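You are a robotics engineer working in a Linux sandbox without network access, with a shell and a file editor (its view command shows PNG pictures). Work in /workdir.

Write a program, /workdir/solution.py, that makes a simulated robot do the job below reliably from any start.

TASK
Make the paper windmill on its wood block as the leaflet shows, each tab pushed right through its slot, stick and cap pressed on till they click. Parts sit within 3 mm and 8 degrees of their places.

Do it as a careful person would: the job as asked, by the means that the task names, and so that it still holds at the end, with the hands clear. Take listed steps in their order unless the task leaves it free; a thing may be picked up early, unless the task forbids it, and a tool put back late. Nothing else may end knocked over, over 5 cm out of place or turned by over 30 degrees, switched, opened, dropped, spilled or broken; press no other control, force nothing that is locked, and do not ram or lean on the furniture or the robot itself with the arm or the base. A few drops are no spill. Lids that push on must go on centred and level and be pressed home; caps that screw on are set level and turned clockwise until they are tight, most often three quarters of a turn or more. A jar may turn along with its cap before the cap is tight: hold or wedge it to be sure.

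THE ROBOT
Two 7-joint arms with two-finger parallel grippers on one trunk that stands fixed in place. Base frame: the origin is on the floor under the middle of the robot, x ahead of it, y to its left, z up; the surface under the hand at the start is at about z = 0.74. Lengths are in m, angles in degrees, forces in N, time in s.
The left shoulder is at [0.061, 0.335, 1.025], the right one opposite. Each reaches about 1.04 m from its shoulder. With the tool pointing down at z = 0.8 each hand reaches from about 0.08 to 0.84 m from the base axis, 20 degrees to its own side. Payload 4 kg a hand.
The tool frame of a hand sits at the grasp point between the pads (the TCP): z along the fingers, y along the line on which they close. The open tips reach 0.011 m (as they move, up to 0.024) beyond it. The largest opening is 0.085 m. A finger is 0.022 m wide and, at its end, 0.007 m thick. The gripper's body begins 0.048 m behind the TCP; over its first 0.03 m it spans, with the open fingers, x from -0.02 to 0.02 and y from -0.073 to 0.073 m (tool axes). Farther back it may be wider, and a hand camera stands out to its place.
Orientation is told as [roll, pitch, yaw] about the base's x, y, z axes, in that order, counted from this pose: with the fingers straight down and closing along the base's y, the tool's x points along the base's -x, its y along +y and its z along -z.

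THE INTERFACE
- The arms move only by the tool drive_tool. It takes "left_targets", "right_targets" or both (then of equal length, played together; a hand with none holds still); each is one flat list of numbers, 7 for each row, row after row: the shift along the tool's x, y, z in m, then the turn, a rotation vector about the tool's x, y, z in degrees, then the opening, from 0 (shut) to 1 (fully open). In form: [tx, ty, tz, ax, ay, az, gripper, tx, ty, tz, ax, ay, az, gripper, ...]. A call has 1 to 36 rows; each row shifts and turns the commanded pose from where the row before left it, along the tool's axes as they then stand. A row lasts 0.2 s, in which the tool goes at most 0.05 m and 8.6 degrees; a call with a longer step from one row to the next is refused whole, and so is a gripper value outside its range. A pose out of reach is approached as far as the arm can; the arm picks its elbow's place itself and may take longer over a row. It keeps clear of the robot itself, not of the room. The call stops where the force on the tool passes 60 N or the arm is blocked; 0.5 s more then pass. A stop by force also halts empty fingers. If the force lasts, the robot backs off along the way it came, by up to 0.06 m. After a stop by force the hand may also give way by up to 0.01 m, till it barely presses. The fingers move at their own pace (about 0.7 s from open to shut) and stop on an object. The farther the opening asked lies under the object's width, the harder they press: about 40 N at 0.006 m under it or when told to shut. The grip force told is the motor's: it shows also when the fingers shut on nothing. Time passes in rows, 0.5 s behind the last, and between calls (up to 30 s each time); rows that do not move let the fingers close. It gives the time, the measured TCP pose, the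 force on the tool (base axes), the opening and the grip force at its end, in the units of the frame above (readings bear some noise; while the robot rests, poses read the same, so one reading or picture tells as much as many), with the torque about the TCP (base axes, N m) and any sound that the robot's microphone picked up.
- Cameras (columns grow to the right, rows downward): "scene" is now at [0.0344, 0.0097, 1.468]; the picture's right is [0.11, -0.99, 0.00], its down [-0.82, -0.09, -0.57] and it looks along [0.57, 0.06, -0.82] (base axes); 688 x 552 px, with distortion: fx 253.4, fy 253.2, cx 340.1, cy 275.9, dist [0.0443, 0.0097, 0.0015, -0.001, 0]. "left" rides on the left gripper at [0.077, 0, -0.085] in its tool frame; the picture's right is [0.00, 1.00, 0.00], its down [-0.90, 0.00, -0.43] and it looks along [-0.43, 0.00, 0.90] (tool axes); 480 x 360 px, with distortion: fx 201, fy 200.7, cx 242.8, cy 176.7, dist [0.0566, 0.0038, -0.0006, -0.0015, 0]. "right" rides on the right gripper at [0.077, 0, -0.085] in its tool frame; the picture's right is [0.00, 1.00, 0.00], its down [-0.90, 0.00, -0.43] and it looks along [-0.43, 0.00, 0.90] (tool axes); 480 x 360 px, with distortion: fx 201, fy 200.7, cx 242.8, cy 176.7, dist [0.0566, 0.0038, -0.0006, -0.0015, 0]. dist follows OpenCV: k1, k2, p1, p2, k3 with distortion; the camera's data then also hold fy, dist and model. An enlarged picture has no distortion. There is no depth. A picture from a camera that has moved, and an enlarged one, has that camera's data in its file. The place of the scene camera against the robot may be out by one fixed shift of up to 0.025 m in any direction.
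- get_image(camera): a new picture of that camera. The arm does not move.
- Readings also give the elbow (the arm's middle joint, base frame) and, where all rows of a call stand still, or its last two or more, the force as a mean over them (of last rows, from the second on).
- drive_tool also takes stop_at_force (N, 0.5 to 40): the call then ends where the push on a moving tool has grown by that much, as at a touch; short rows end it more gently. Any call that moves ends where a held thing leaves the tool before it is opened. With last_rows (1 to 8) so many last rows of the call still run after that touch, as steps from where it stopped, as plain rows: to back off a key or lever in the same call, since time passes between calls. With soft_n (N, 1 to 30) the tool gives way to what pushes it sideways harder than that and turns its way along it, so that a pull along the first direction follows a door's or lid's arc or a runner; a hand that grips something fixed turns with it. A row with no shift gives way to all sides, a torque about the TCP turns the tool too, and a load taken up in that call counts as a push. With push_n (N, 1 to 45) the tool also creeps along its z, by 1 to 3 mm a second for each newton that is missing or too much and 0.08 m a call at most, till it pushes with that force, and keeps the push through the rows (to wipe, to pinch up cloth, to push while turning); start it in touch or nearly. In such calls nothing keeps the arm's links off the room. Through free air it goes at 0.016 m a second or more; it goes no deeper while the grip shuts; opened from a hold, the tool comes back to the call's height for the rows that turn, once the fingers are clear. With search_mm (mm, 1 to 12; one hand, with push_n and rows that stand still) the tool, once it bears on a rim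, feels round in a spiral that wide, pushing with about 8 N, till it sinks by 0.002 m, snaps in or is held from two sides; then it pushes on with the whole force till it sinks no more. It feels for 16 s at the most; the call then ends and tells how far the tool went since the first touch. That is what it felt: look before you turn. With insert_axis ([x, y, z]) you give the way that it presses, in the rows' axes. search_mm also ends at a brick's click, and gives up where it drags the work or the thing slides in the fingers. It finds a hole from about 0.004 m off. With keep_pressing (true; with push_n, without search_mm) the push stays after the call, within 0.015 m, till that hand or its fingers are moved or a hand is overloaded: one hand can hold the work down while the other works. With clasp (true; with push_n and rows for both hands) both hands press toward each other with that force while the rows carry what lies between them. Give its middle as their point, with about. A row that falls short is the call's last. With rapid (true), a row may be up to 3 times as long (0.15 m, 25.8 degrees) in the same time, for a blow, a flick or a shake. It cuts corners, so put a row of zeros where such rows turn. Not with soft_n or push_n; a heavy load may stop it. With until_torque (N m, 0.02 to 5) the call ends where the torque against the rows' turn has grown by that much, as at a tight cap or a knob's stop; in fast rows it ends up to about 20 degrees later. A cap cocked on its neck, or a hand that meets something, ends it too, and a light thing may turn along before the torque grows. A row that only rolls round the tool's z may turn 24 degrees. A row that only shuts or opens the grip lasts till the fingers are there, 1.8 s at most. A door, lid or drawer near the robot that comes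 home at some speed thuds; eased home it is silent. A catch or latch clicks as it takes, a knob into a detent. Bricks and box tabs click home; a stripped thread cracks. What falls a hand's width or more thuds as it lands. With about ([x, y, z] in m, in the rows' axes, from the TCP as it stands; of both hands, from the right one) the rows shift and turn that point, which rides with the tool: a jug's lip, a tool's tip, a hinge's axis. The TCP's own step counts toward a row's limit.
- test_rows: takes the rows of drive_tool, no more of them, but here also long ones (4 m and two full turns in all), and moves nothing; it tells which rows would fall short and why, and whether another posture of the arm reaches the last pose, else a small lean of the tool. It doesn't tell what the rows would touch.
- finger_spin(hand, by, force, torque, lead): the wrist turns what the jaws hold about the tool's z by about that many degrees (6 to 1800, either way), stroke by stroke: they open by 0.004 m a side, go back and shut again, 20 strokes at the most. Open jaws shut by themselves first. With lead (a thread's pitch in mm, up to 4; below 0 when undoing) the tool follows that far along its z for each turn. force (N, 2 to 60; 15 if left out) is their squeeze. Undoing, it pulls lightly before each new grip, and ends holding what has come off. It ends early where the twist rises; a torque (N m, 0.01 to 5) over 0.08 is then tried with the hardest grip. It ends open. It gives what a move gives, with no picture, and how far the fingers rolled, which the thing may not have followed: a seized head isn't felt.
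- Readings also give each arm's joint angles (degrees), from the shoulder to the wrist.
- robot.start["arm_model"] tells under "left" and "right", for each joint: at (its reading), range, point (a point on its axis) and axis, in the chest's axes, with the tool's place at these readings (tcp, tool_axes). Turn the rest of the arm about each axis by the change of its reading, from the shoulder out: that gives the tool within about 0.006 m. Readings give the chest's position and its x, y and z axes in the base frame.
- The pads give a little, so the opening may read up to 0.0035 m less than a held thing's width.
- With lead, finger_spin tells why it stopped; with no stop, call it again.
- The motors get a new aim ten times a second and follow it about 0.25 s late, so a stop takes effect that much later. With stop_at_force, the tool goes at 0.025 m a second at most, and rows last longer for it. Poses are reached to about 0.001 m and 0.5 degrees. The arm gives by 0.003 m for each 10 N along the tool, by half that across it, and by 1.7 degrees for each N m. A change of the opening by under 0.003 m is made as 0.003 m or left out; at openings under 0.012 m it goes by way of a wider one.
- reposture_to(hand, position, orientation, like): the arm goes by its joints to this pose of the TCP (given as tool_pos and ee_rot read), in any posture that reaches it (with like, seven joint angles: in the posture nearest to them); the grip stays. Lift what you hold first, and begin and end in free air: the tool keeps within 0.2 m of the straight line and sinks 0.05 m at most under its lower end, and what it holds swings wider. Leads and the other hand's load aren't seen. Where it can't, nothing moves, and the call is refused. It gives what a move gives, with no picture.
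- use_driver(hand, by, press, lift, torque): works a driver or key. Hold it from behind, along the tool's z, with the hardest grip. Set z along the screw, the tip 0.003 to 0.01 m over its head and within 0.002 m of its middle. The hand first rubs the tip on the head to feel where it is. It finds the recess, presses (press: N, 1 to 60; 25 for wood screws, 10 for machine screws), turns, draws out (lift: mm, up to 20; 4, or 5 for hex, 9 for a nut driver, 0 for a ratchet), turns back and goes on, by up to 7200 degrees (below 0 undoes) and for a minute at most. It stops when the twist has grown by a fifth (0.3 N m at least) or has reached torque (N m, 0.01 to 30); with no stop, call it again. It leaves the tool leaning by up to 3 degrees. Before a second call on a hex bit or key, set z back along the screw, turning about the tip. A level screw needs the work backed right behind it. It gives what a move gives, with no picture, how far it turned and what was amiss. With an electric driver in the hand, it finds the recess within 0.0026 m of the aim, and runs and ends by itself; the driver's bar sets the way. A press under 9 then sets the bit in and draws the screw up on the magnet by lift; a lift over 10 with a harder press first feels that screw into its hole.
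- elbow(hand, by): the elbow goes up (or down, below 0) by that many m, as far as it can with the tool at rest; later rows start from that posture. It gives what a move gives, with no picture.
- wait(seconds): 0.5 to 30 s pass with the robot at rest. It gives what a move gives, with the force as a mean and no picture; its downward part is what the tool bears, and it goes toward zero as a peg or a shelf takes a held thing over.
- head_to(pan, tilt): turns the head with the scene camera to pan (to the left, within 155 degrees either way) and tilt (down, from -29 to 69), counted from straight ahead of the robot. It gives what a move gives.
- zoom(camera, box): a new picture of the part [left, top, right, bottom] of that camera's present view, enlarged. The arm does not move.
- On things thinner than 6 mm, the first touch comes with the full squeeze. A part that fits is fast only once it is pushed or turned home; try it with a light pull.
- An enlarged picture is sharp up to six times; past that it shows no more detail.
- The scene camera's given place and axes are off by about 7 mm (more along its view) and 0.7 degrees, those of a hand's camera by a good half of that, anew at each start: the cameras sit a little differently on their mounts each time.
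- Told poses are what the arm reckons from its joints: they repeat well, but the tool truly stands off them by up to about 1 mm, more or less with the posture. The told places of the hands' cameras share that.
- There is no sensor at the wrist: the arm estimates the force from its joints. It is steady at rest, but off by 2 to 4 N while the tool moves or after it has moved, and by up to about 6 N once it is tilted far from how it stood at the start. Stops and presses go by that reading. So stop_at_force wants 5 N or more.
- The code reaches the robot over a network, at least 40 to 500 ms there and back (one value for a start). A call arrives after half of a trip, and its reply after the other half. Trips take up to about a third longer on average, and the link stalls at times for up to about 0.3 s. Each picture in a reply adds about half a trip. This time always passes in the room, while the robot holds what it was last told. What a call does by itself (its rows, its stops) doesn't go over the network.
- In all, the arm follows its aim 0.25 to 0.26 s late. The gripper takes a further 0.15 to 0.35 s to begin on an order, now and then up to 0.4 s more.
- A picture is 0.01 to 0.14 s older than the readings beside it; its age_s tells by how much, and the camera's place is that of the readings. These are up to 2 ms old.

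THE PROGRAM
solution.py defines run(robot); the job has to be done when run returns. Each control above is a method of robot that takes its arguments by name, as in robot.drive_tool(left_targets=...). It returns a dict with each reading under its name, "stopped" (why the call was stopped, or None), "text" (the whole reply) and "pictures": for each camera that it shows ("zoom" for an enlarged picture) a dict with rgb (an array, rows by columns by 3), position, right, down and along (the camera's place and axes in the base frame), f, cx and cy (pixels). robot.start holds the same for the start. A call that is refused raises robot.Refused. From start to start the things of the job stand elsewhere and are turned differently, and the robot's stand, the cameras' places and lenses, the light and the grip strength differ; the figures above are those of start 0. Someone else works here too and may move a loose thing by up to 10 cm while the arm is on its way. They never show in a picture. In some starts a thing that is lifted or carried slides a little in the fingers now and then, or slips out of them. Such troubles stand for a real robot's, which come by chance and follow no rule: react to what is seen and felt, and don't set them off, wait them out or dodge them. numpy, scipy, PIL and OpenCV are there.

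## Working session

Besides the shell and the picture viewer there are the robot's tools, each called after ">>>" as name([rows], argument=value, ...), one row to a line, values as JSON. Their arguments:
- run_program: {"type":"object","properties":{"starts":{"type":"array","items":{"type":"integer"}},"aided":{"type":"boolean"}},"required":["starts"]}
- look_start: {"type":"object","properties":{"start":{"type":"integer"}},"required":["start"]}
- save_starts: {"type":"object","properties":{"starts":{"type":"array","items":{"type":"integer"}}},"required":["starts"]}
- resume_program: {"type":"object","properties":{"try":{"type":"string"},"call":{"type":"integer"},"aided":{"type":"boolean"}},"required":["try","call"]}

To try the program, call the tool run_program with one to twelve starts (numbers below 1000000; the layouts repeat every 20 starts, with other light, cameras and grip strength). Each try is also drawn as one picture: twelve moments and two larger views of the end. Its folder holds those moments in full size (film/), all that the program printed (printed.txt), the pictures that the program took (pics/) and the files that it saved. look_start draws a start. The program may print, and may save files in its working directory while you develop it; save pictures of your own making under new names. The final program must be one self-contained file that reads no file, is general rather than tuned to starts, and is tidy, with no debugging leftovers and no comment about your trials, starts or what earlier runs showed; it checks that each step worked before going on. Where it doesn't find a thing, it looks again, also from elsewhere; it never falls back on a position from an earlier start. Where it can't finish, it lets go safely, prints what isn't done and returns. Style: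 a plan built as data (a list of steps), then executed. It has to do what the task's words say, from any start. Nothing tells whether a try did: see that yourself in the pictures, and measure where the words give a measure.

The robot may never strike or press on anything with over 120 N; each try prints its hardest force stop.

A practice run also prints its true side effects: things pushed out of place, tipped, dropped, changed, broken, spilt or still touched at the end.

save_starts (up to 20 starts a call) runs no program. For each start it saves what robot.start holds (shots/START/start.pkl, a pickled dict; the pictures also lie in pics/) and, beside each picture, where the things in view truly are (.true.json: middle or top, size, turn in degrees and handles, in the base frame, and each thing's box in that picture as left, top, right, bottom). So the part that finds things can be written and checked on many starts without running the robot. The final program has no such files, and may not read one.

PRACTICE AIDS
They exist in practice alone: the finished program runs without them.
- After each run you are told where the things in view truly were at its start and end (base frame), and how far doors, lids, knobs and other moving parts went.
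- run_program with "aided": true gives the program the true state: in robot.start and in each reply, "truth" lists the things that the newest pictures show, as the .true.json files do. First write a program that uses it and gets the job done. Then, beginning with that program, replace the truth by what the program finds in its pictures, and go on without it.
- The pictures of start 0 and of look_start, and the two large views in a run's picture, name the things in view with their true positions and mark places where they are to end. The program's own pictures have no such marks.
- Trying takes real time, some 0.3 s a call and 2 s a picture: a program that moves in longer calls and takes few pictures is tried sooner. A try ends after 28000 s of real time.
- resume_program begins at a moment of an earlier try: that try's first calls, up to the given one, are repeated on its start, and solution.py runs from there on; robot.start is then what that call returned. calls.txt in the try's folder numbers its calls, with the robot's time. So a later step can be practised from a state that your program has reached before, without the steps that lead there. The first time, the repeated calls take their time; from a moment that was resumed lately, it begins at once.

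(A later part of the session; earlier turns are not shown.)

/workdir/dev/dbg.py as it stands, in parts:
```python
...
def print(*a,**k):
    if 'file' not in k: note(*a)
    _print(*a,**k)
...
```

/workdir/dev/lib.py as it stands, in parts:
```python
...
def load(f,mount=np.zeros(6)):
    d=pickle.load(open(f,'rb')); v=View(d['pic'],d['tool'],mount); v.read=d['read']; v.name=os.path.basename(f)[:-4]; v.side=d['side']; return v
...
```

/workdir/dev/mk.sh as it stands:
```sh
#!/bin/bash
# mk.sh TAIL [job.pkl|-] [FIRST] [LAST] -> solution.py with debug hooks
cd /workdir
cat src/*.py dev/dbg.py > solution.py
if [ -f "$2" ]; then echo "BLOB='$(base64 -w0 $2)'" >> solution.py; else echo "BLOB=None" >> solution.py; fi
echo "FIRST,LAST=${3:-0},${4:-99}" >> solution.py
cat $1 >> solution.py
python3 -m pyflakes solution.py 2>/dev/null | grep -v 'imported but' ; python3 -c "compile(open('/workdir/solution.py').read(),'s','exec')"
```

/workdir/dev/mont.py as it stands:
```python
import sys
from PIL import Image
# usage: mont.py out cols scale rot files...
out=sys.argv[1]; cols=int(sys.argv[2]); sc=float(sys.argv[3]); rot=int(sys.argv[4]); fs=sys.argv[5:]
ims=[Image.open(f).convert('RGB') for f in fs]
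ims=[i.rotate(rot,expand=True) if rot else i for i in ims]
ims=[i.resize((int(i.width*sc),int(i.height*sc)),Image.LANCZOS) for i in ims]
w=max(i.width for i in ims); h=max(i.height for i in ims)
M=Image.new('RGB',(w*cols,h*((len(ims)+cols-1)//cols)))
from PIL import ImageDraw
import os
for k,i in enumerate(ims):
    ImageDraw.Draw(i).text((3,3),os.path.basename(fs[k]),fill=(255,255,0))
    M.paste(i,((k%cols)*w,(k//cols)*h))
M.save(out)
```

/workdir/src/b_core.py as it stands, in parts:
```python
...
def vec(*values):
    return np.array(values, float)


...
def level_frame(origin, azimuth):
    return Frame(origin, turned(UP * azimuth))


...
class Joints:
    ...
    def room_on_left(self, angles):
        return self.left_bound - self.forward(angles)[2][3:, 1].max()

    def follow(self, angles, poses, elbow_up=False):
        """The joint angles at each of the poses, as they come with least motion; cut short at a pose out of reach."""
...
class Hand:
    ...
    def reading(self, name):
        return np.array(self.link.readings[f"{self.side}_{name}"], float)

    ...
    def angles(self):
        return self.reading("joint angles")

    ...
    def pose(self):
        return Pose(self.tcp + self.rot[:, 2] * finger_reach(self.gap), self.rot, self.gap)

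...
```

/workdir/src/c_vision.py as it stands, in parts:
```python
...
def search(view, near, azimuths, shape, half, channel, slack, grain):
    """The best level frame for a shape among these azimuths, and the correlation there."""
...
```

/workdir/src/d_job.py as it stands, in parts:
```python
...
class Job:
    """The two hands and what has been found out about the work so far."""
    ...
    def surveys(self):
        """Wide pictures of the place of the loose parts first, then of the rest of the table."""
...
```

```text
truly, parts that move: windmill card fourth tip turns from 149 (shut) to 0 (open) degrees: -0 at the start, -0 to 154.9 on the way, 147.3 at the end; windmill card second vane turns from 80 (shut) to 0 (open) degrees: -0 at the start, -0 to 94.2 on the way, 82.9 at the end; windmill card second tip turns from 149 (shut) to 0 (open) degrees: -0 at the start, -0 to 154.9 on the way, 146.8 at the end; windmill card third tip turns from 149 (shut) to 0 (open) degrees: -0 at the start, -0 to 154.9 on the way, 146.6 at the end; windmill card fourth vane turns from 80 (shut) to 0 (open) degrees: -0 at the start, -0 to 88.9 on the way, 81.6 at the end; windmill card third vane turns from 80 (shut) to 0 (open) degrees: -0 at the start, -0.1 to 91.7 on the way, 83.4 at the end; windmill card first vane turns from 80 (shut) to 0 (open) degrees: -0 at the start, -0 to 89.1 on the way, 82.4 at the end; windmill card first tip turns from 149 (shut) to 0 (open) degrees: -0 at the start, -0 to 155.3 on the way, 147 at the end
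Trying to put the second bead on the pin: the fingers missed the bead.
The windmill is finished.

start 121: the program ran to its end; ended at 732 s after 337 calls; force stops 0; side effects: none; picture: runs/061_start121/film.png
truly, at the start (base frame, m): hub bead middle [0.514, 0.374, 0.746], turned -136.0 degrees; hub bead middle [0.455, 0.278, 0.757], turned -153.0 degrees; windmill card middle [0.475, 0.065, 0.776], turned -45.0 degrees; pinned stick middle [0.477, 0.23, 0.781], turned 0.0 degrees; pin cap middle [0.605, 0.303, 0.76], turned -122.0 degrees; windmill card fourth tip middle [0.421, -0.021, 0.776], turned to -0.0 degrees (shut 149.0, open 0.0); windmill card fourth vane middle [0.461, -0.007, 0.776], turned to -0.0 degrees (shut 80.0, open 0.0); windmill card third vane middle [0.403, 0.079, 0.776], turned to -0.0 degrees (shut 80.0, open 0.0); windmill card third tip middle [0.389, 0.119, 0.776], turned to -0.0 degrees (shut 149.0, open 0.0); paper windmill board middle [0.475, -0.055, 0.765], turned -90.0 degrees; windmill card first vane middle [0.547, 0.051, 0.776], turned to -0.0 degrees (shut 80.0, open 0.0); windmill card first tip middle [0.561, 0.011, 0.776], turned to -0.0 degrees (shut 149.0, open 0.0); windmill card second vane middle [0.489, 0.137, 0.776], turned to -0.0 degrees (shut 80.0, open 0.0); windmill card second tip middle [0.529, 0.151, 0.776], turned to -0.0 degrees (shut 149.0, open 0.0)
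truly, at the end (base frame, m): hub bead middle [0.475, -0.175, 0.813], turned 52.0 degrees; windmill card middle [0.474, -0.174, 0.806], turned -45.0 degrees; pinned stick middle [0.475, -0.237, 0.809], turned -90.0 degrees; pin cap middle [0.475, -0.175, 0.829], turned 113.0 degrees; windmill card second vane middle [0.478, -0.113, 0.822], turned to 83.1 degrees (shut 80.0, open 0.0); windmill card second tip middle [0.483, -0.133, 0.827], turned to 146.7 degrees (shut 149.0, open 0.0); windmill card third tip middle [0.433, -0.165, 0.827], turned to 147.2 degrees (shut 149.0, open 0.0); windmill card third vane middle [0.413, -0.171, 0.823], turned to 81.9 degrees (shut 80.0, open 0.0); windmill card first tip middle [0.516, -0.183, 0.827], turned to 146.9 degrees (shut 149.0, open 0.0); paper windmill board middle [0.475, -0.055, 0.765], turned -90.0 degrees; windmill card first vane middle [0.536, -0.178, 0.823], turned to 82.6 degrees (shut 80.0, open 0.0); windmill card fourth tip middle [0.465, -0.216, 0.827], turned to 147.0 degrees (shut 149.0, open 0.0); windmill card fourth vane middle [0.471, -0.236, 0.823], turned to 82.5 degrees (shut 80.0, open 0.0); bamboo handle middle [0.475, -0.348, 0.791], turned -90.0 degrees; paper windmill leaflet middle [0.853, -0.154, 0.873], turned -79.0 degrees
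truly, parts that move: windmill card fourth tip turns from 149 (shut) to 0 (open) degrees: -0 at the start, -0.5 to 154.9 on the way, 147 at the end; windmill card fourth vane turns from 80 (shut) to 0 (open) degrees: -0 at the start, -0.6 to 92.7 on the way, 82.5 at the end; windmill card third vane turns from 80 (shut) to 0 (open) degrees: -0 at the start, -0.1 to 91.6 on the way, 81.9 at the end; windmill card third tip turns from 149 (shut) to 0 (open) degrees: -0 at the start, -0 to 155.1 on the way, 147.2 at the end; windmill card first vane turns from 80 (shut) to 0 (open) degrees: -0 at the start, -0 to 91.2 on the way, 82.6 at the end; windmill card first tip turns from 149 (shut) to 0 (open) degrees: -0 at the start, -0 to 154.9 on the way, 146.9 at the end; windmill card second vane turns from 80 (shut) to 0 (open) degrees: -0 at the start, -0 to 95.3 on the way, 83.1 at the end; windmill card second tip turns from 149 (shut) to 0 (open) degrees: -0 at the start, -0 to 154.9 on the way, 146.7 at the end
The windmill is finished.

start 122: the program ran to its end; ended at 703 s after 310 calls; force stops 0; side effects: none; picture: runs/061_start122/film.png
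truly, at the start (base frame, m): hub bead middle [0.635, 0.386, 0.757], turned 134.0 degrees; hub bead middle [0.579, 0.26, 0.757], turned 127.0 degrees; windmill card middle [0.475, 0.115, 0.776], turned -45.0 degrees; pinned stick middle [0.477, 0.28, 0.781], turned 0.0 degrees; pin cap middle [0.56, 0.339, 0.76], turned 87.0 degrees; windmill card fourth tip middle [0.421, 0.029, 0.776], turned to -0.0 degrees (shut 149.0, open 0.0); windmill card fourth vane middle [0.461, 0.043, 0.776], turned to -0.0 degrees (shut 80.0, open 0.0); windmill card third vane middle [0.403, 0.129, 0.776], turned to -0.0 degrees (shut 80.0, open 0.0); paper windmill board middle [0.475, -0.005, 0.765], turned -90.0 degrees; windmill card third tip middle [0.389, 0.169, 0.776], turned to -0.0 degrees (shut 149.0, open 0.0); windmill card first tip middle [0.561, 0.061, 0.776], turned to -0.0 degrees (shut 149.0, open 0.0); windmill card first vane middle [0.547, 0.101, 0.776], turned to -0.0 degrees (shut 80.0, open 0.0); windmill card second tip middle [0.529, 0.201, 0.776], turned to -0.0 degrees (shut 149.0, open 0.0); windmill card second vane middle [0.489, 0.187, 0.776], turned to -0.0 degrees (shut 80.0, open 0.0); bamboo handle middle [0.475, -0.298, 0.791], turned -90.0 degrees
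truly, at the end (base frame, m): hub bead middle [0.474, -0.125, 0.813], turned -13.0 degrees; windmill card middle [0.475, -0.125, 0.806], turned -47.0 degrees; pinned stick middle [0.475, -0.187, 0.809], turned -90.0 degrees; pin cap middle [0.475, -0.125, 0.83], turned -53.0 degrees; windmill card second vane middle [0.48, -0.064, 0.823], turned to 83.1 degrees (shut 80.0, open 0.0); windmill card second tip middle [0.485, -0.084, 0.827], turned to 146.7 degrees (shut 149.0, open 0.0); windmill card third tip middle [0.434, -0.115, 0.827], turned to 146.5 degrees (shut 149.0, open 0.0); windmill card third vane middle [0.414, -0.12, 0.822], turned to 83.7 degrees (shut 80.0, open 0.0); paper windmill board middle [0.475, -0.005, 0.765], turned -90.0 degrees; windmill card first tip middle [0.516, -0.136, 0.827], turned to 146.9 degrees (shut 149.0, open 0.0); windmill card fourth tip middle [0.465, -0.166, 0.827], turned to 146.4 degrees (shut 149.0, open 0.0); windmill card first vane middle [0.536, -0.131, 0.823], turned to 82.8 degrees (shut 80.0, open 0.0); windmill card fourth vane middle [0.469, -0.186, 0.822], turned to 84.0 degrees (shut 80.0, open 0.0); bamboo handle middle [0.475, -0.298, 0.791], turned -90.0 degrees; paper windmill leaflet middle [0.853, -0.068, 0.873], turned -88.0 degrees
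truly, parts that move: windmill card fourth tip turns from 149 (shut) to 0 (open) degrees: -0 at the start, -0.6 to 154.6 on the way, 146.4 at the end; windmill card fourth vane turns from 80 (shut) to 0 (open) degrees: -0 at the start, -0 to 91.6 on the way, 84 at the end; windmill card third vane turns from 80 (shut) to 0 (open) degrees: -0 at the start, -0.1 to 98.1 on the way, 83.7 at the end; windmill card third tip turns from 149 (shut) to 0 (open) degrees: -0 at the start, -0 to 153.7 on the way, 146.5 at the end; windmill card first tip turns from 149 (shut) to 0 (open) degrees: -0 at the start, -0 to 154.1 on the way, 146.9 at the end; windmill card first vane turns from 80 (shut) to 0 (open) degrees: -0 at the start, -0.1 to 92.9 on the way, 82.8 at the end; windmill card second tip turns from 149 (shut) to 0 (open) degrees: -0 at the start, -0 to 154.3 on the way, 146.7 at the end; windmill card second vane turns from 80 (shut) to 0 (open) degrees: -0 at the start, -0.1 to 93.6 on the way, 83.1 at the end
The windmill is finished.

start 123: the program ran to its end; ended at 624 s after 324 calls; force stops 0; side effects: none; picture: runs/061_start123/film.png
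truly, at the start (base frame, m): hub bead middle [0.641, 0.412, 0.757], turned 18.0 degrees; hub bead middle [0.532, 0.241, 0.757], turned -145.0 degrees; windmill card middle [0.525, 0.115, 0.776], turned -45.0 degrees; pinned stick middle [0.527, 0.28, 0.781], turned 0.0 degrees; pin cap middle [0.644, 0.316, 0.76], turned 110.0 degrees; windmill card second tip middle [0.579, 0.201, 0.776], turned to -0.0 degrees (shut 149.0, open 0.0); windmill card second vane middle [0.539, 0.187, 0.776], turned to -0.0 degrees (shut 80.0, open 0.0); windmill card fourth tip middle [0.471, 0.029, 0.776], turned to -0.0 degrees (shut 149.0, open 0.0); windmill card third tip middle [0.439, 0.169, 0.776], turned to -0.0 degrees (shut 149.0, open 0.0); windmill card fourth vane middle [0.511, 0.043, 0.776], turned to -0.0 degrees (shut 80.0, open 0.0); windmill card third vane middle [0.453, 0.129, 0.776], turned to -0.0 degrees (shut 80.0, open 0.0); paper windmill board middle [0.525, -0.005, 0.765], turned -90.0 degrees; windmill card first vane middle [0.597, 0.101, 0.776], turned to -0.0 degrees (shut 80.0, open 0.0); windmill card first tip middle [0.611, 0.061, 0.776], turned to -0.0 degrees (shut 149.0, open 0.0); bamboo handle middle [0.525, -0.298, 0.791], turned -90.0 degrees
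truly, at the end (base frame, m): hub bead middle [0.525, -0.125, 0.813], turned -102.0 degrees; windmill card middle [0.526, -0.124, 0.806], turned -45.0 degrees; pinned stick middle [0.525, -0.187, 0.809], turned -90.0 degrees; pin cap middle [0.525, -0.125, 0.829], turned 44.0 degrees; windmill card second vane middle [0.529, -0.063, 0.823], turned to 83.2 degrees (shut 80.0, open 0.0); windmill card second tip middle [0.535, -0.083, 0.827], turned to 146.7 degrees (shut 149.0, open 0.0); windmill card third tip middle [0.484, -0.115, 0.827], turned to 146.5 degrees (shut 149.0, open 0.0); windmill card third vane middle [0.464, -0.121, 0.822], turned to 83.7 degrees (shut 80.0, open 0.0); windmill card first tip middle [0.567, -0.133, 0.827], turned to 146.8 degrees (shut 149.0, open 0.0); paper windmill board middle [0.525, -0.005, 0.765], turned -90.0 degrees; windmill card fourth tip middle [0.517, -0.165, 0.827], turned to 146.4 degrees (shut 149.0, open 0.0); windmill card first vane middle [0.587, -0.128, 0.823], turned to 82.8 degrees (shut 80.0, open 0.0); windmill card fourth vane middle [0.522, -0.185, 0.823], turned to 84.1 degrees (shut 80.0, open 0.0); bamboo handle middle [0.525, -0.298, 0.791], turned -90.0 degrees; paper windmill leaflet middle [0.885, -0.107, 0.873], turned -78.0 degrees
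truly, parts that move: windmill card second tip turns from 149 (shut) to 0 (open) degrees: -0 at the start, -0 to 154.2 on the way, 146.7 at the end; windmill card second vane turns from 80 (shut) to 0 (open) degrees: -0 at the start, -0.1 to 89.1 on the way, 83.2 at the end; windmill card fourth tip turns from 149 (shut) to 0 (open) degrees: -0 at the start, -0.8 to 154.3 on the way, 146.4 at the end; windmill card third tip turns from 149 (shut) to 0 (open) degrees: -0 at the start, -0 to 154.5 on the way, 146.5 at the end; windmill card fourth vane turns from 80 (shut) to 0 (open) degrees: -0 at the start, -0.4 to 88.6 on the way, 84.1 at the end; windmill card third vane turns from 80 (shut) to 0 (open) degrees: -0 at the start, -0.1 to 91 on the way, 83.7 at the end; windmill card first vane turns from 80 (shut) to 0 (open) degrees: -0 at the start, -0.1 to 92.6 on the way, 82.8 at the end; windmill card first tip turns from 149 (shut) to 0 (open) degrees: -0 at the start, -0 to 154.7 on the way, 146.8 at the end
The windmill is finished.
```

View /workdir/runs/061_start115/film.png

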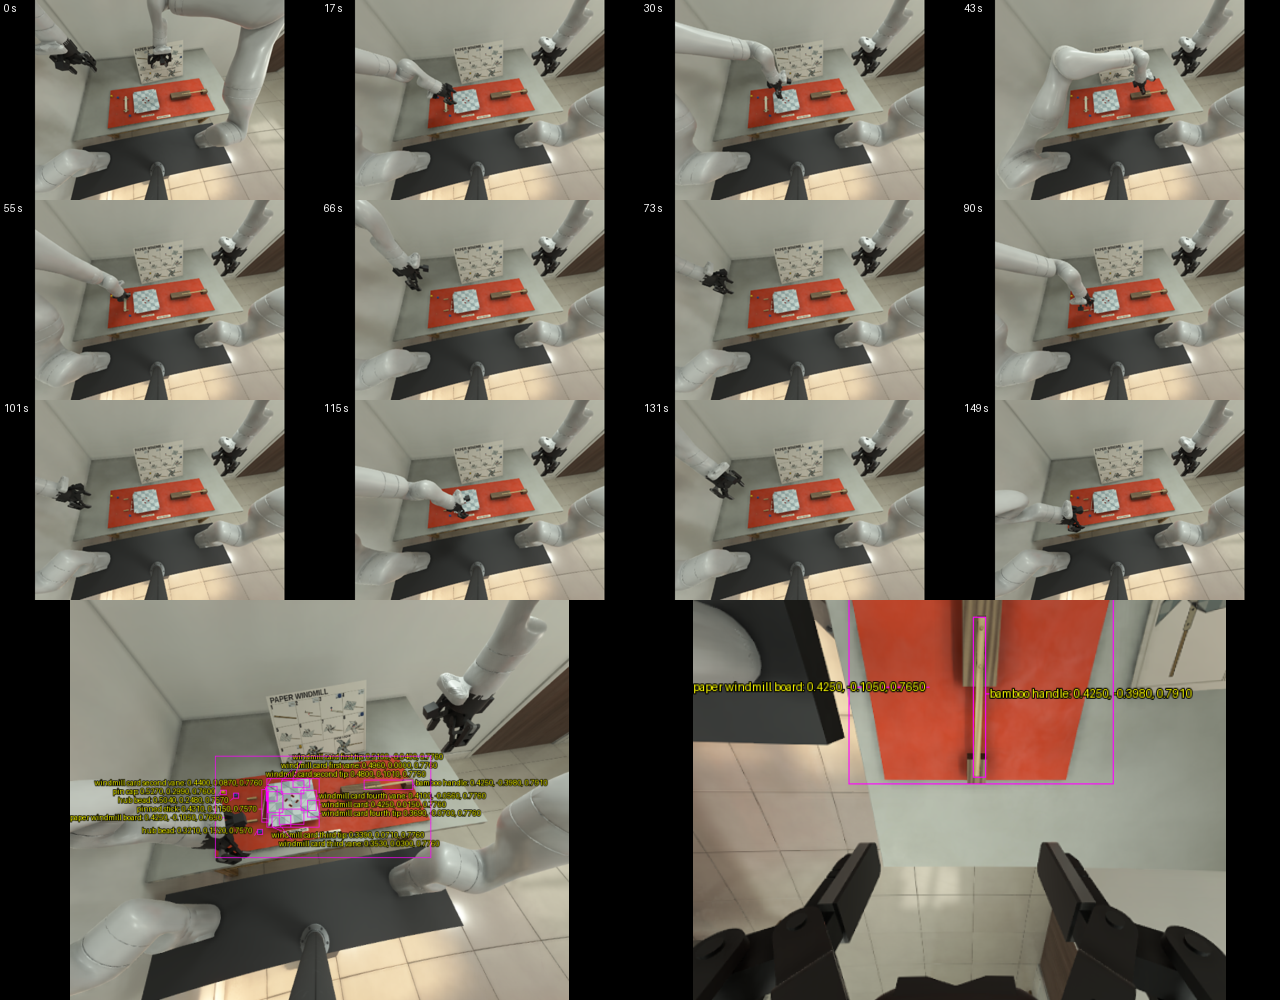

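```bash
cd /workdir; cat runs/061_start115/calls.txt | tr '\n' ';' | cut -c1-2500; ls runs/061_start115/pics runs/061_start115/film
```

```text
1 3.6 s drive_tool;2 3.8 s zoom;3 9.1 s drive_tool;4 11.2 s drive_tool;5 16.7 s drive_tool;6 16.9 s zoom;7 19.6 s drive_tool;8 19.8 s zoom;9 23.9 s drive_tool;10 24.1 s zoom;11 28.3 s drive_tool;12 28.5 s zoom;13 30.2 s drive_tool;14 32.1 s elbow;15 34.1 s drive_tool;16 34.3 s zoom;17 37.5 s drive_tool;18 37.7 s get_image;19 42.7 s drive_tool;20 42.9 s zoom;21 47.1 s drive_tool;22 47.3 s zoom;23 48.8 s drive_tool;24 49.9 s drive_tool;25 51.6 s drive_tool;26 53.1 s drive_tool;27 54.6 s drive_tool;28 56.3 s drive_tool;29 57.4 s drive_tool;30 59.3 s drive_tool;31 60.4 s drive_tool;32 63.2 s drive_tool;33 64.4 s drive_tool;34 66.5 s elbow;35 68.0 s drive_tool;36 68.2 s get_image;37 70.1 s elbow;38 71.0 s drive_tool;39 72.6 s reposture_to;40 73.9 s drive_tool;41 74.1 s zoom;42 76.8 s drive_tool;43 77.1 s get_image;44 83.3 s drive_tool;45 85.2 s drive_tool;46 86.8 s drive_tool;47 88.2 s drive_tool;48 90.1 s drive_tool;49 91.5 s drive_tool;50 95.3 s drive_tool;51 95.5 s get_image;52 97.5 s elbow;53 98.4 s drive_tool;54 100.8 s reposture_to;55 102.1 s drive_tool;56 102.3 s zoom;57 105.3 s drive_tool;58 105.5 s get_image;59 108.7 s drive_tool;60 108.9 s zoom;61 111.9 s drive_tool;62 112.1 s get_image;63 115.3 s drive_tool;64 115.5 s zoom;65 117.9 s drive_tool;66 118.1 s zoom;67 121.0 s drive_tool;68 121.2 s get_image;69 124.1 s drive_tool;70 124.3 s zoom;71 126.7 s drive_tool;72 126.9 s zoom;73 131.2 s drive_tool;74 131.4 s get_image;75 133.7 s drive_tool;76 134.7 s elbow;77 135.6 s drive_tool;78 146.3 s reposture_to;79 149.1 s drive_tool;
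runs/061_start115/film:
00_0s.png
01_17s.png
02_30s.png
03_43s.png
04_55s.png
05_66s.png
06_73s.png
07_90s.png
08_101s.png
09_115s.png
10_131s.png
11_149s.png

runs/061_start115/pics:
000_left.json
000_left.png
000_right.json
000_right.png
000_scene.json
000_scene.png
002_zoom.json
002_zoom.png
008_zoom.json
008_zoom.png
010_zoom.json
010_zoom.png
013_zoom.json
013_zoom.png
015_zoom.json
015_zoom.png
020_zoom.json
020_zoom.png
023_left.json
023_left.png
026_zoom.json
026_zoom.png
028_zoom.json
028_zoom.png
046_left.json
046_left.png
052_zoom.json
052_zoom.png
054_left.json
054_left.png
065_left.json
065_left.png
071_zoom.json
071_zoom.png
073_left.json
073_left.png
076_zoom.json
076_zoom.png
078_left.json
078_left.png
081_zoom.json
081_zoom.png
083_zoom.json
083_zoom.png
085_left.json
085_left.png
088_zoom.json
088_zoom.png
090_zoom.json
090_zoom.png
093_left.json
093_left.png
```

```bash
cd /workdir && cat /tmp/mont.py; python3 /tmp/mont.py runs/061_start115/pics 3 046 052 054 065 071 093
```

```text
import sys
from PIL import Image, ImageDraw
d=sys.argv[1]; cols=int(sys.argv[2]); names=sys.argv[3:]
import glob
fs=[f for n in names for f in sorted(glob.glob(f'{d}/{n}*.png'))]
W,H=480,360
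M=Image.new('RGB',(W*cols,H*((len(fs)+cols-1)//cols)))
for i,f in enumerate(fs):
    im=Image.open(f).convert('RGB').resize((W,H)); ImageDraw.Draw(im).text((4,4),f.split('/')[-1],fill=(255,255,0)); M.paste(im,(i%cols*W,i//cols*H))
M.save('/tmp/m.png')
```

View /tmp/m.png

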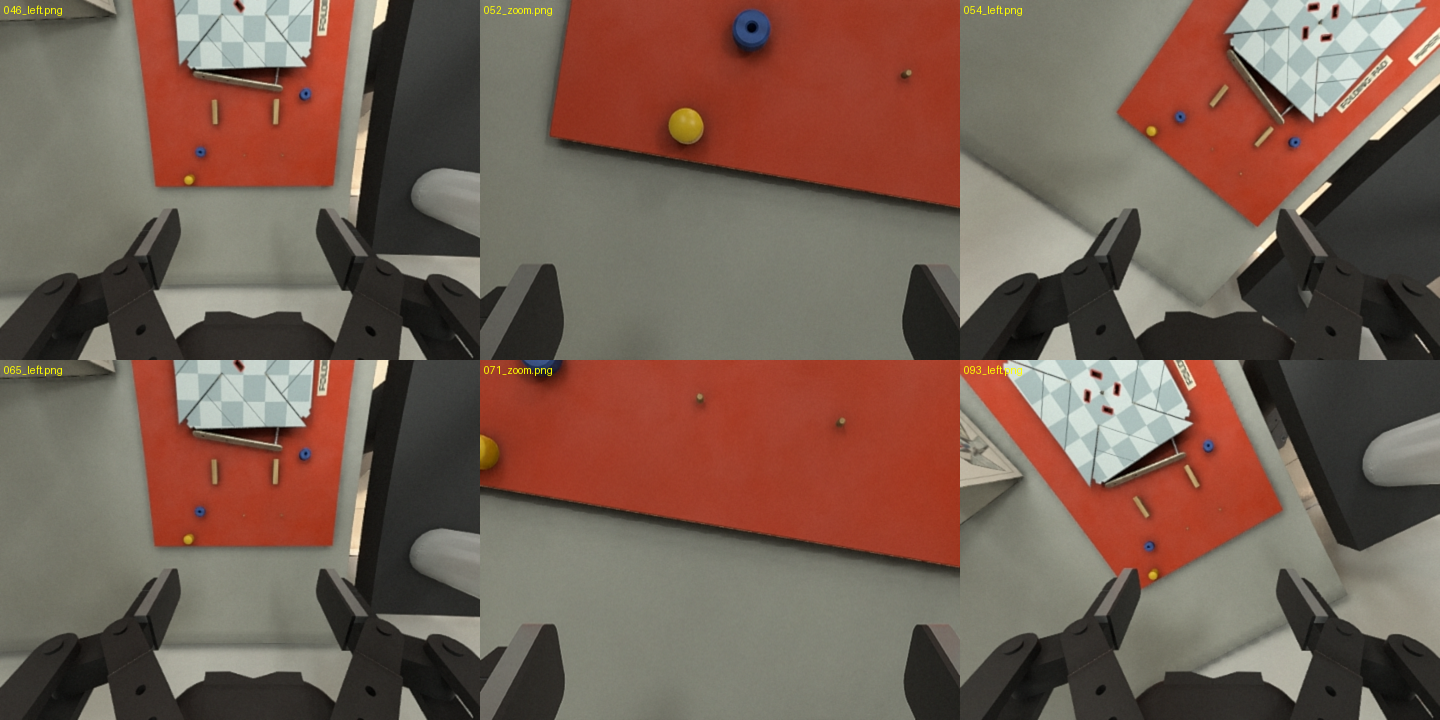

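```bash
cd /workdir && ls runs | grep -E "^04[2-5]"; for d in runs/042_start* runs/044_start* runs/045_start*; do echo $d $(ls $d/pics | grep left.png | tr '\n' ' '); done 2>/dev/null | cut -c1-200; cat /tmp/model.py | cut -c1-300; cat /tmp/l.py; ls dev/x*.py; head -40 dev/x7.py
```

```text
042_start62
042_start63
042_start66
042_start67
042_start73
042_start75
043_start54
043_start55
043_start56
043_start57
043_start58
043_start59
043_start76
043_start77
043_start82
043_start83
043_start89
043_start90
044_start59
045_start62
045_start63
045_start64
045_start65
045_start66
045_start67
045_start73
045_start75
runs/042_start62 000_left.png 017_left.png 037_left.png 040_left.png 042_left.png
runs/042_start63 000_left.png 026_left.png 045_left.png 048_left.png 050_left.png
runs/042_start66 000_left.png 019_left.png 038_left.png 043_left.png 046_left.png
runs/042_start67 000_left.png 017_left.png 036_left.png 039_left.png 041_left.png
runs/042_start73 000_left.png 017_left.png 036_left.png 039_left.png 041_left.png
runs/042_start75 000_left.png 021_left.png 039_left.png 042_left.png 044_left.png
runs/044_start59
runs/045_start62 000_left.png 017_left.png 036_left.png 052_left.png 088_left.png 104_left.png
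runs/045_start63 000_left.png 024_left.png 043_left.png 046_left.png 048_left.png 064_left.png 098_left.png 114_left.png
runs/045_start64 000_left.png 017_left.png 037_left.png 053_left.png 087_left.png 105_left.png
runs/045_start65 000_left.png 017_left.png 036_left.png 039_left.png 041_left.png 057_left.png 090_left.png 106_left.png
runs/045_start66 000_left.png 019_left.png 040_left.png 045_left.png 048_left.png 063_left.png 097_left.png 114_left.png
runs/045_start67 000_left.png 017_left.png 036_left.png 052_left.png 086_left.png 103_left.png
runs/045_start73 000_left.png 017_left.png 037_left.png 052_left.png 084_left.png 100_left.png
runs/045_start75 000_left.png 021_left.png 040_left.png 042_left.png 045_left.png 062_left.png 095_left.png 113_left.png
MODEL={'left': {'at': [27.79, 29.92, 61.87, 73.27, -26.12, 91.37, -150.14], 'range': [[-175.0, 175.0], [-126.0, 126.0], [-175.0, 175.0], [2.0, 145.0], [-175.0, 175.0], [-117.0, 117.0], [-175.0, 175.0]], 'point': [[0.06, 0.33, -0.1284], [0.0625, 0.3348, 0.0], [0.1583, 0.2915, 0.1823], [0.2541, 0.2376
PICS={}
import sys,json,glob,numpy as np
from PIL import Image
src=''.join(open(f).read() for f in sorted(glob.glob('/workdir/src/*.py')))
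def note(*a): pass
exec(src)
np.set_printoptions(linewidth=200,suppress=True,precision=2)
def pic(path):
    d=json.load(open(path+'.json')); d['rgb']=np.array(Image.open(path+'.png').convert('RGB')); return d
dev/x1.py
dev/x10.py
dev/x11.py
dev/x12.py
dev/x2.py
dev/x3.py
dev/x4.py
dev/x5.py
dev/x6.py
dev/x7.py
dev/x8.py
dev/x9.py
# practice drops: the fingers open in a moving call after a take
import traceback
_inner=Link.call
def arm_drop(job,side,ymax):
    hand=getattr(job,side); done=[0]
    def call(self,control,**a):
        key=side+'_targets'
        if control=='drive_tool' and key in a and hand.taken_at is not None and not done[0]:
            rows=np.array(a[key]).reshape(-1,7); p,R=hand.tcp,hand.rot
            for r,row in enumerate(rows):
                p=p+R@row[:3]*1000; R=R@turned(row[3:6])
                if p[1]-job.board.origin[1]<ymax and p[2]>job.board.origin[2]+40: break
            else: return _inner(self,control,**a)
            done[0]=1; rows=np.r_[rows[:r+1],np.zeros((5,7))]; rows[r+1:,6]=0.5
            a[key]=[float(x) for x in rows.ravel()]; reply=_inner(self,control,**a); hand.grip(hand.gap)
            print('DROP at',(hand.pose.tip-job.board.origin).round())
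            return {**reply,'stopped':'stopped in row %d: the held thing left the tool'%r}
        return _inner(self,control,**a)
    Link.call=call
def run(robot):
    job=Job(robot); rng=np.random.default_rng(int(abs(robot.start['left_tool_pos'][0])*1e4)+int(abs(robot.start['right_tool_pos'][1])*1e4))
    for i in range(9):
        TAG[0]='s%d'%i
        if i==1: arm_drop(job,'left',rng.uniform(-150,150))
        if i==5: arm_drop(job,'left',rng.uniform(0,110))
        try: ok=perform(job,PLAN[i])
        except Exception: print(traceback.format_exc()[-700:]); return
        if not ok: print('NOT DONE',PLAN[i].what); return
        save_job(job,'s%d'%i)
    print('FINISHED')
```

>>> save_starts(starts=[115])

```text
shots/115: start.pkl, pics/000_scene.true.json, pics/000_right.true.json, pics/000_left.true.json
```

```bash
cd /workdir && cat > /tmp/mm.py <<'EOF'
import sys
from PIL import Image, ImageDraw
cols=int(sys.argv[1]); fs=sys.argv[2:]
W,H=400,300
M=Image.new('RGB',(W*cols,H*((len(fs)+cols-1)//cols)))
for i,f in enumerate(fs):
    im=Image.open(f).convert('RGB').resize((W,H)); ImageDraw.Draw(im).text((4,4),f[5:].replace('/pics',''),fill=(255,255,0)); M.paste(im,(i%cols*W,i//cols*H))
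M.save('/tmp/m.png')
EOF
python3 /tmp/mm.py 4 runs/045_start62/pics/036_left.png runs/045_start63/pics/043_left.png runs/045_start64/pics/037_left.png runs/045_start65/pics/041_left.png runs/045_start66/pics/048_left.png runs/045_start67/pics/036_left.png runs/045_start73/pics/037_left.png runs/045_start75/pics/045_left.png; for s in 62 63 64 65 66 67 73 75; do head -1 runs/045_start$s/printed.txt | cut -c1-100; done; cat runs/061_start115/pics/046_left.json | cut -c1-600
```

```text
DROP at [41. 81. 39.]
DROP at [ 40. -47.  40.]
DROP at [41. 80. 40.]
DROP at [ 40. -46.  40.]
DROP at [39. -3. 39.]
DROP at [42. 79. 39.]
DROP at [41. 81. 39.]
DROP at [ 40. -90.  39.]
{"position": [0.4224, 0.2135, 1.1207], "right": [-1.0, 0.0027, -0.0032], "down": [0.0019, 0.979, 0.2039], "along": [0.0036, 0.2039, -0.979], "f": 201.0, "cx": 242.8, "cy": 176.7, "fy": 200.7, "dist": [0.0566, 0.0038, -0.0006, -0.0015, 0], "model": "radial", "age_s": 0.045}
```

View /tmp/m.png

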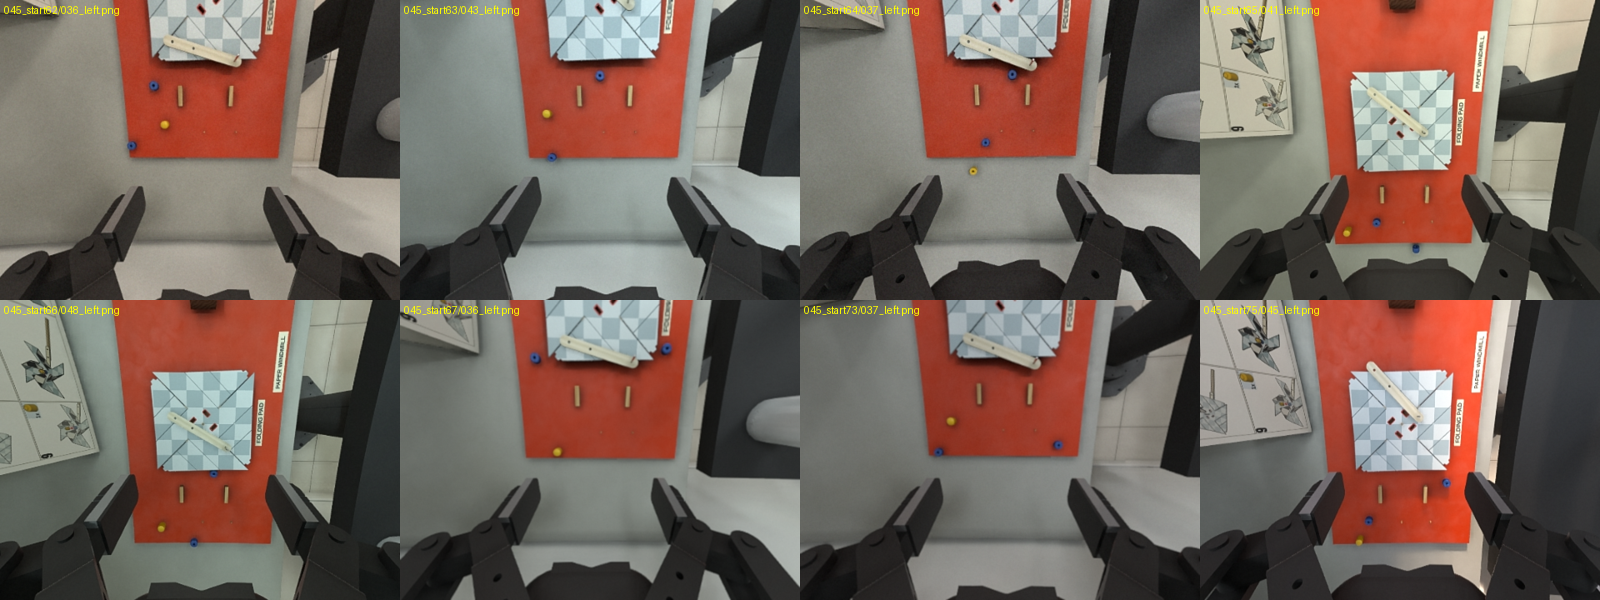

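```bash
cd /workdir && cat > dev/mkmodel.py <<'EOF'
import pickle,sys,base64
s=pickle.load(open('/workdir/shots/%s/start.pkl'%sys.argv[1],'rb'))
d={k:s[k] for k in ('arm_model','chest position')}; d['pictures']={k:{a:b for a,b in p.items() if a!='rgb'} for k,p in s['pictures'].items()}
print("START='%s'"%base64.b64encode(pickle.dumps(d)).decode())
EOF
cat > dev/x13.py <<'EOF'
def run(robot):
    robot.start.update(pickle.loads(base64.b64decode(START)))
    job=Job(robot); L=job.left; L.gap=28
    job.card=level_frame(vec(425,15,776),-45); job.board=level_frame(vec(425,15,776),0); L.joints.left_bound=455
    def rep(t): print(t,L.pose.tip.round(),L.reading('ee_rot'),L.angles.round(),L.reading('elbow'),'room',round(L.joints.room_on_left(L.angles)))
    rep('start')
    go=L.go
    def g(*p,**k):
        tr=L.joints.follow(L.angles,p); print('go',len(p),'foreseen',[round(L.joints.room_on_left(q)) for q in tr],tr[-1].round())
        try: go(*p,**k)
        finally: rep('after')
    L.go=g
    next(job.surveys())
EOF
(python3 dev/mkmodel.py 115; cat dev/x13.py) > /tmp/x.py; dev/mk.sh /tmp/x.py -
```

```text
(no output)
```

>>> resume_program(try="061_start115", call=31, aided=true)

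```text
start 115: the program crashed; ended at 63 s after 1 calls; force stops 0; side effects: none; picture: runs/063_start115/film.png
truly, at the start (base frame, m): hub bead middle [0.504, 0.248, 0.757], turned -136.0 degrees; hub bead middle [0.321, 0.152, 0.757], turned -20.0 degrees; windmill card middle [0.425, 0.015, 0.776], turned -45.0 degrees; pinned stick middle [0.427, 0.18, 0.781], turned 0.0 degrees; pin cap middle [0.527, 0.299, 0.76], turned 151.0 degrees; windmill card first tip middle [0.511, -0.039, 0.776], turned to -0.0 degrees (shut 149.0, open 0.0); windmill card first vane middle [0.497, 0.001, 0.776], turned to -0.0 degrees (shut 80.0, open 0.0); windmill card fourth vane middle [0.411, -0.057, 0.776], turned to -0.0 degrees (shut 80.0, open 0.0); paper windmill leaflet middle [0.74, -0.165, 0.873], turned -85.0 degrees; paper windmill board middle [0.425, -0.105, 0.765], turned -90.0 degrees; windmill card fourth tip middle [0.371, -0.071, 0.776], turned to -0.0 degrees (shut 149.0, open 0.0); windmill card second vane middle [0.439, 0.087, 0.776], turned to -0.0 degrees (shut 80.0, open 0.0); windmill card second tip middle [0.479, 0.101, 0.776], turned to -0.0 degrees (shut 149.0, open 0.0); windmill card third vane middle [0.353, 0.029, 0.776], turned to -0.0 degrees (shut 80.0, open 0.0); windmill card third tip middle [0.339, 0.069, 0.776], turned to -0.0 degrees (shut 149.0, open 0.0); bamboo handle middle [0.425, -0.398, 0.791], turned -90.0 degrees
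truly, at the end (base frame, m): hub bead middle [0.504, 0.248, 0.757], turned -136.0 degrees; hub bead middle [0.321, 0.152, 0.757], turned -20.0 degrees; windmill card middle [0.425, 0.015, 0.776], turned -46.0 degrees; pinned stick middle [0.431, 0.115, 0.757], turned -9.0 degrees; pin cap middle [0.527, 0.299, 0.76], turned 151.0 degrees; bamboo handle middle [0.425, -0.398, 0.791], turned -90.0 degrees; windmill card second tip middle [0.48, 0.101, 0.775], turned to -0.8 degrees (shut 149.0, open 0.0); windmill card second vane middle [0.44, 0.087, 0.776], turned to -0.8 degrees (shut 80.0, open 0.0); windmill card third tip middle [0.339, 0.071, 0.776], turned to -0.0 degrees (shut 149.0, open 0.0); windmill card third vane middle [0.353, 0.03, 0.776], turned to -0.0 degrees (shut 80.0, open 0.0); windmill card first vane middle [0.496, 0.0, 0.776], turned to -0.0 degrees (shut 80.0, open 0.0); windmill card first tip middle [0.51, -0.04, 0.776], turned to -0.0 degrees (shut 149.0, open 0.0); windmill card fourth vane middle [0.41, -0.056, 0.776], turned to -0.0 degrees (shut 80.0, open 0.0); windmill card fourth tip middle [0.369, -0.07, 0.776], turned to -0.0 degrees (shut 149.0, open 0.0)
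truly, parts that move: windmill card first tip turns from 149 (shut) to 0 (open) degrees: -0 at the start, -0 to -0 on the way, -0 at the end; windmill card first vane turns from 80 (shut) to 0 (open) degrees: -0 at the start, -0 to -0 on the way, -0 at the end; windmill card fourth vane turns from 80 (shut) to 0 (open) degrees: -0 at the start, -0 to -0 on the way, -0 at the end; windmill card fourth tip turns from 149 (shut) to 0 (open) degrees: -0 at the start, -0 to -0 on the way, -0 at the end; windmill card second vane turns from 80 (shut) to 0 (open) degrees: -0 at the start, -0.8 to -0 on the way, -0.8 at the end; windmill card second tip turns from 149 (shut) to 0 (open) degrees: -0 at the start, -0.8 to -0 on the way, -0.8 at the end; windmill card third vane turns from 80 (shut) to 0 (open) degrees: -0 at the start, -0 to -0 on the way, -0 at the end; windmill card third tip turns from 149 (shut) to 0 (open) degrees: -0 at the start, -0 to -0 on the way, -0 at the end
start [459.  53. 881.] [ -1.1  11.8 156.8] [ 32.  25.  -7. 104.  11.  40. -23.] [0.21 0.24 1.41] room 216
go 11 foreseen [190, 166, 145, 129, 116, 107, 100, 94, 88, 88, 88] [-23.  11. -24. 101. -10.  69.  92.]
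   call 1 stopped in row 11 (left hand): the arm was blocked (upper arm on something outside); the c
after [ 426.  258. 1013.] [-0.5 13.3 92.1] [-54.  27. -77. 101.  15.  68.  63.] [0.16 0.48 1.4 ] room -30
Traceback (most recent call last):
  File "solution.py", line 1910, in run
    next(job.surveys())
    ~~~~^^^^^^^^^^^^^^^
  File "solution.py", line 940, in surveys
    self.left.travel(self.left.viewpoint(eye, attitude(azimuth, 14)), self.clear_height)
    ~~~~~~~~~~~~~~~~^^^^^^^^^^^^^^^^^^^^^^^^^^^^^^^^^^^^^^^^^^^^^^^^^^^^^^^^^^^^^^^^^^^^
  File "solution.py", line 467, in travel
    self.go(*ahead[:count], step=47, turn=8.4)
    ~~~~~~~^^^^^^^^^^^^^^^^^^^^^^^^^^^^^^^^^^^
  File "solution.py", line 1907, in g
    try: go(*p,**k)
         ~~^^^^^^^^
  File "solution.py", line 390, in go
    raise Failed(f"the {self.side} hand was stopped on its way: {stopped}")
<run_path>.Failed: the left hand was stopped on its way: stopped in row 11 (left hand): the arm was blocked (upper arm on something outside); the commanded pose is now the measured one
```

```bash
cd /workdir && cat > /tmp/el.py <<'EOF'
import re,sys,glob,pickle,numpy as np
for d in sorted(sum((glob.glob('runs/%s_start*'%a) for a in sys.argv[1:]),[])):
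    try: cy=pickle.load(open(d+'/job_s0.pkl','rb'))['board'][1][0][1]
    except Exception as e: continue
    rows=[]
    for l in open(d+'/log.txt'):
        t=l.split()
        if t[3]!='l': continue
        E=[int(x) for x in re.search(r'E \[([^\]]*)\]',l)[1].split()]; J=[int(x) for x in re.search(r'J \[([^\]]*)\]',l)[1].split()]
        rows.append((int(t[0]),t[1],int(t[4]),cy+440-E[1],J[1]))
    worst=min(rows,key=lambda r:r[3]); sp=max(((a[3]-b[3])/b[2],b[0],b[2],round(b[3])) for a,b in zip(rows,rows[1:]) if b[2]>2)
    print(d[5:],'cy',round(cy),'min room %.0f at #%d %s'%(worst[3],worst[0],worst[1]),'max speed %.0f #%d rows %d ->%d'%sp,'elbow calls',sum(r[2]==0 for r in rows),'n<50',sum(r[3]<50 for r in rows))
EOF
python3 /tmp/el.py 043 046 053
```

```text
043_start54 cy 67 min room 25 at #11 s0 max speed 33 #11 rows 7 ->25 elbow calls 3 n<50 1
043_start55 cy 14 min room 32 at #63 s7 max speed 32 #11 rows 7 ->37 elbow calls 5 n<50 2
043_start56 cy -35 min room 28 at #12 s0 max speed 28 #12 rows 7 ->28 elbow calls 4 n<50 5
043_start57 cy 115 min room 36 at #43 s5 max speed 28 #11 rows 7 ->78 elbow calls 3 n<50 2
043_start58 cy 15 min room 42 at #74 s7 max speed 29 #11 rows 7 ->47 elbow calls 3 n<50 3
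043_start59 cy 64 min room 49 at #50 s5 max speed 25 #39 rows 7 ->265 elbow calls 3 n<50 1
043_start76 cy -36 min room 23 at #12 s0 max speed 29 #12 rows 7 ->23 elbow calls 3 n<50 4
043_start77 cy 114 min room 34 at #42 s5 max speed 27 #11 rows 7 ->92 elbow calls 5 n<50 1
043_start82 cy 116 min room 30 at #41 s5 max speed 30 #11 rows 7 ->52 elbow calls 2 n<50 1
043_start83 cy 114 min room 92 at #47 s5 max speed 27 #11 rows 7 ->105 elbow calls 2 n<50 0
043_start89 cy 14 min room 38 at #14 s0 max speed 28 #14 rows 6 ->38 elbow calls 4 n<50 3
043_start90 cy 16 min room 19 at #13 s0 max speed 33 #13 rows 7 ->19 elbow calls 5 n<50 2
046_start84 cy 116 min room 32 at #12 s0 max speed 33 #12 rows 7 ->32 elbow calls 4 n<50 1
046_start85 cy 64 min room 28 at #326 s20 max speed 28 #11 rows 7 ->55 elbow calls 3 n<50 2
046_start86 cy 15 min room 65 at #70 s8 max speed 26 #11 rows 7 ->89 elbow calls 4 n<50 0
046_start87 cy 116 min room 54 at #41 s5 max speed 31 #11 rows 7 ->76 elbow calls 4 n<50 0
046_start88 cy 117 min room 47 at #42 s5 max speed 29 #12 rows 7 ->58 elbow calls 2 n<50 3
046_start91 cy 166 min room 93 at #312 s20 max speed 26 #11 rows 7 ->136 elbow calls 1 n<50 0
046_start92 cy 16 min room 39 at #17 s0 max speed 25 #45 rows 7 ->247 elbow calls 9 n<50 2
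046_start93 cy 118 min room 15 at #68 s8 max speed 28 #11 rows 7 ->34 elbow calls 1 n<50 3
046_start94 cy 65 min room 50 at #69 s8 max speed 32 #11 rows 7 ->58 elbow calls 3 n<50 1
046_start95 cy 14 min room 1 at #14 s0 max speed 33 #14 rows 6 ->1 elbow calls 3 n<50 1
046_start96 cy -35 min room 19 at #47 s5 max speed 27 #15 rows 6 ->34 elbow calls 3 n<50 6
046_start97 cy 115 min room 51 at #49 s5 max speed 27 #11 rows 7 ->113 elbow calls 1 n<50 0
053_start102 cy 116 min room 66 at #11 s0 max speed 29 #11 rows 7 ->66 elbow calls 2 n<50 0
053_start103 cy 115 min room 85 at #65 s8 max speed 27 #11 rows 7 ->105 elbow calls 1 n<50 0
053_start106 cy 14 min room 37 at #43 s5 max speed 27 #11 rows 7 ->61 elbow calls 2 n<50 3
053_start108 cy 116 min room 54 at #11 s0 max speed 29 #11 rows 7 ->54 elbow calls 2 n<50 0
053_start113 cy 115 min room 40 at #11 s0 max speed 28 #11 rows 7 ->40 elbow calls 2 n<50 1
```

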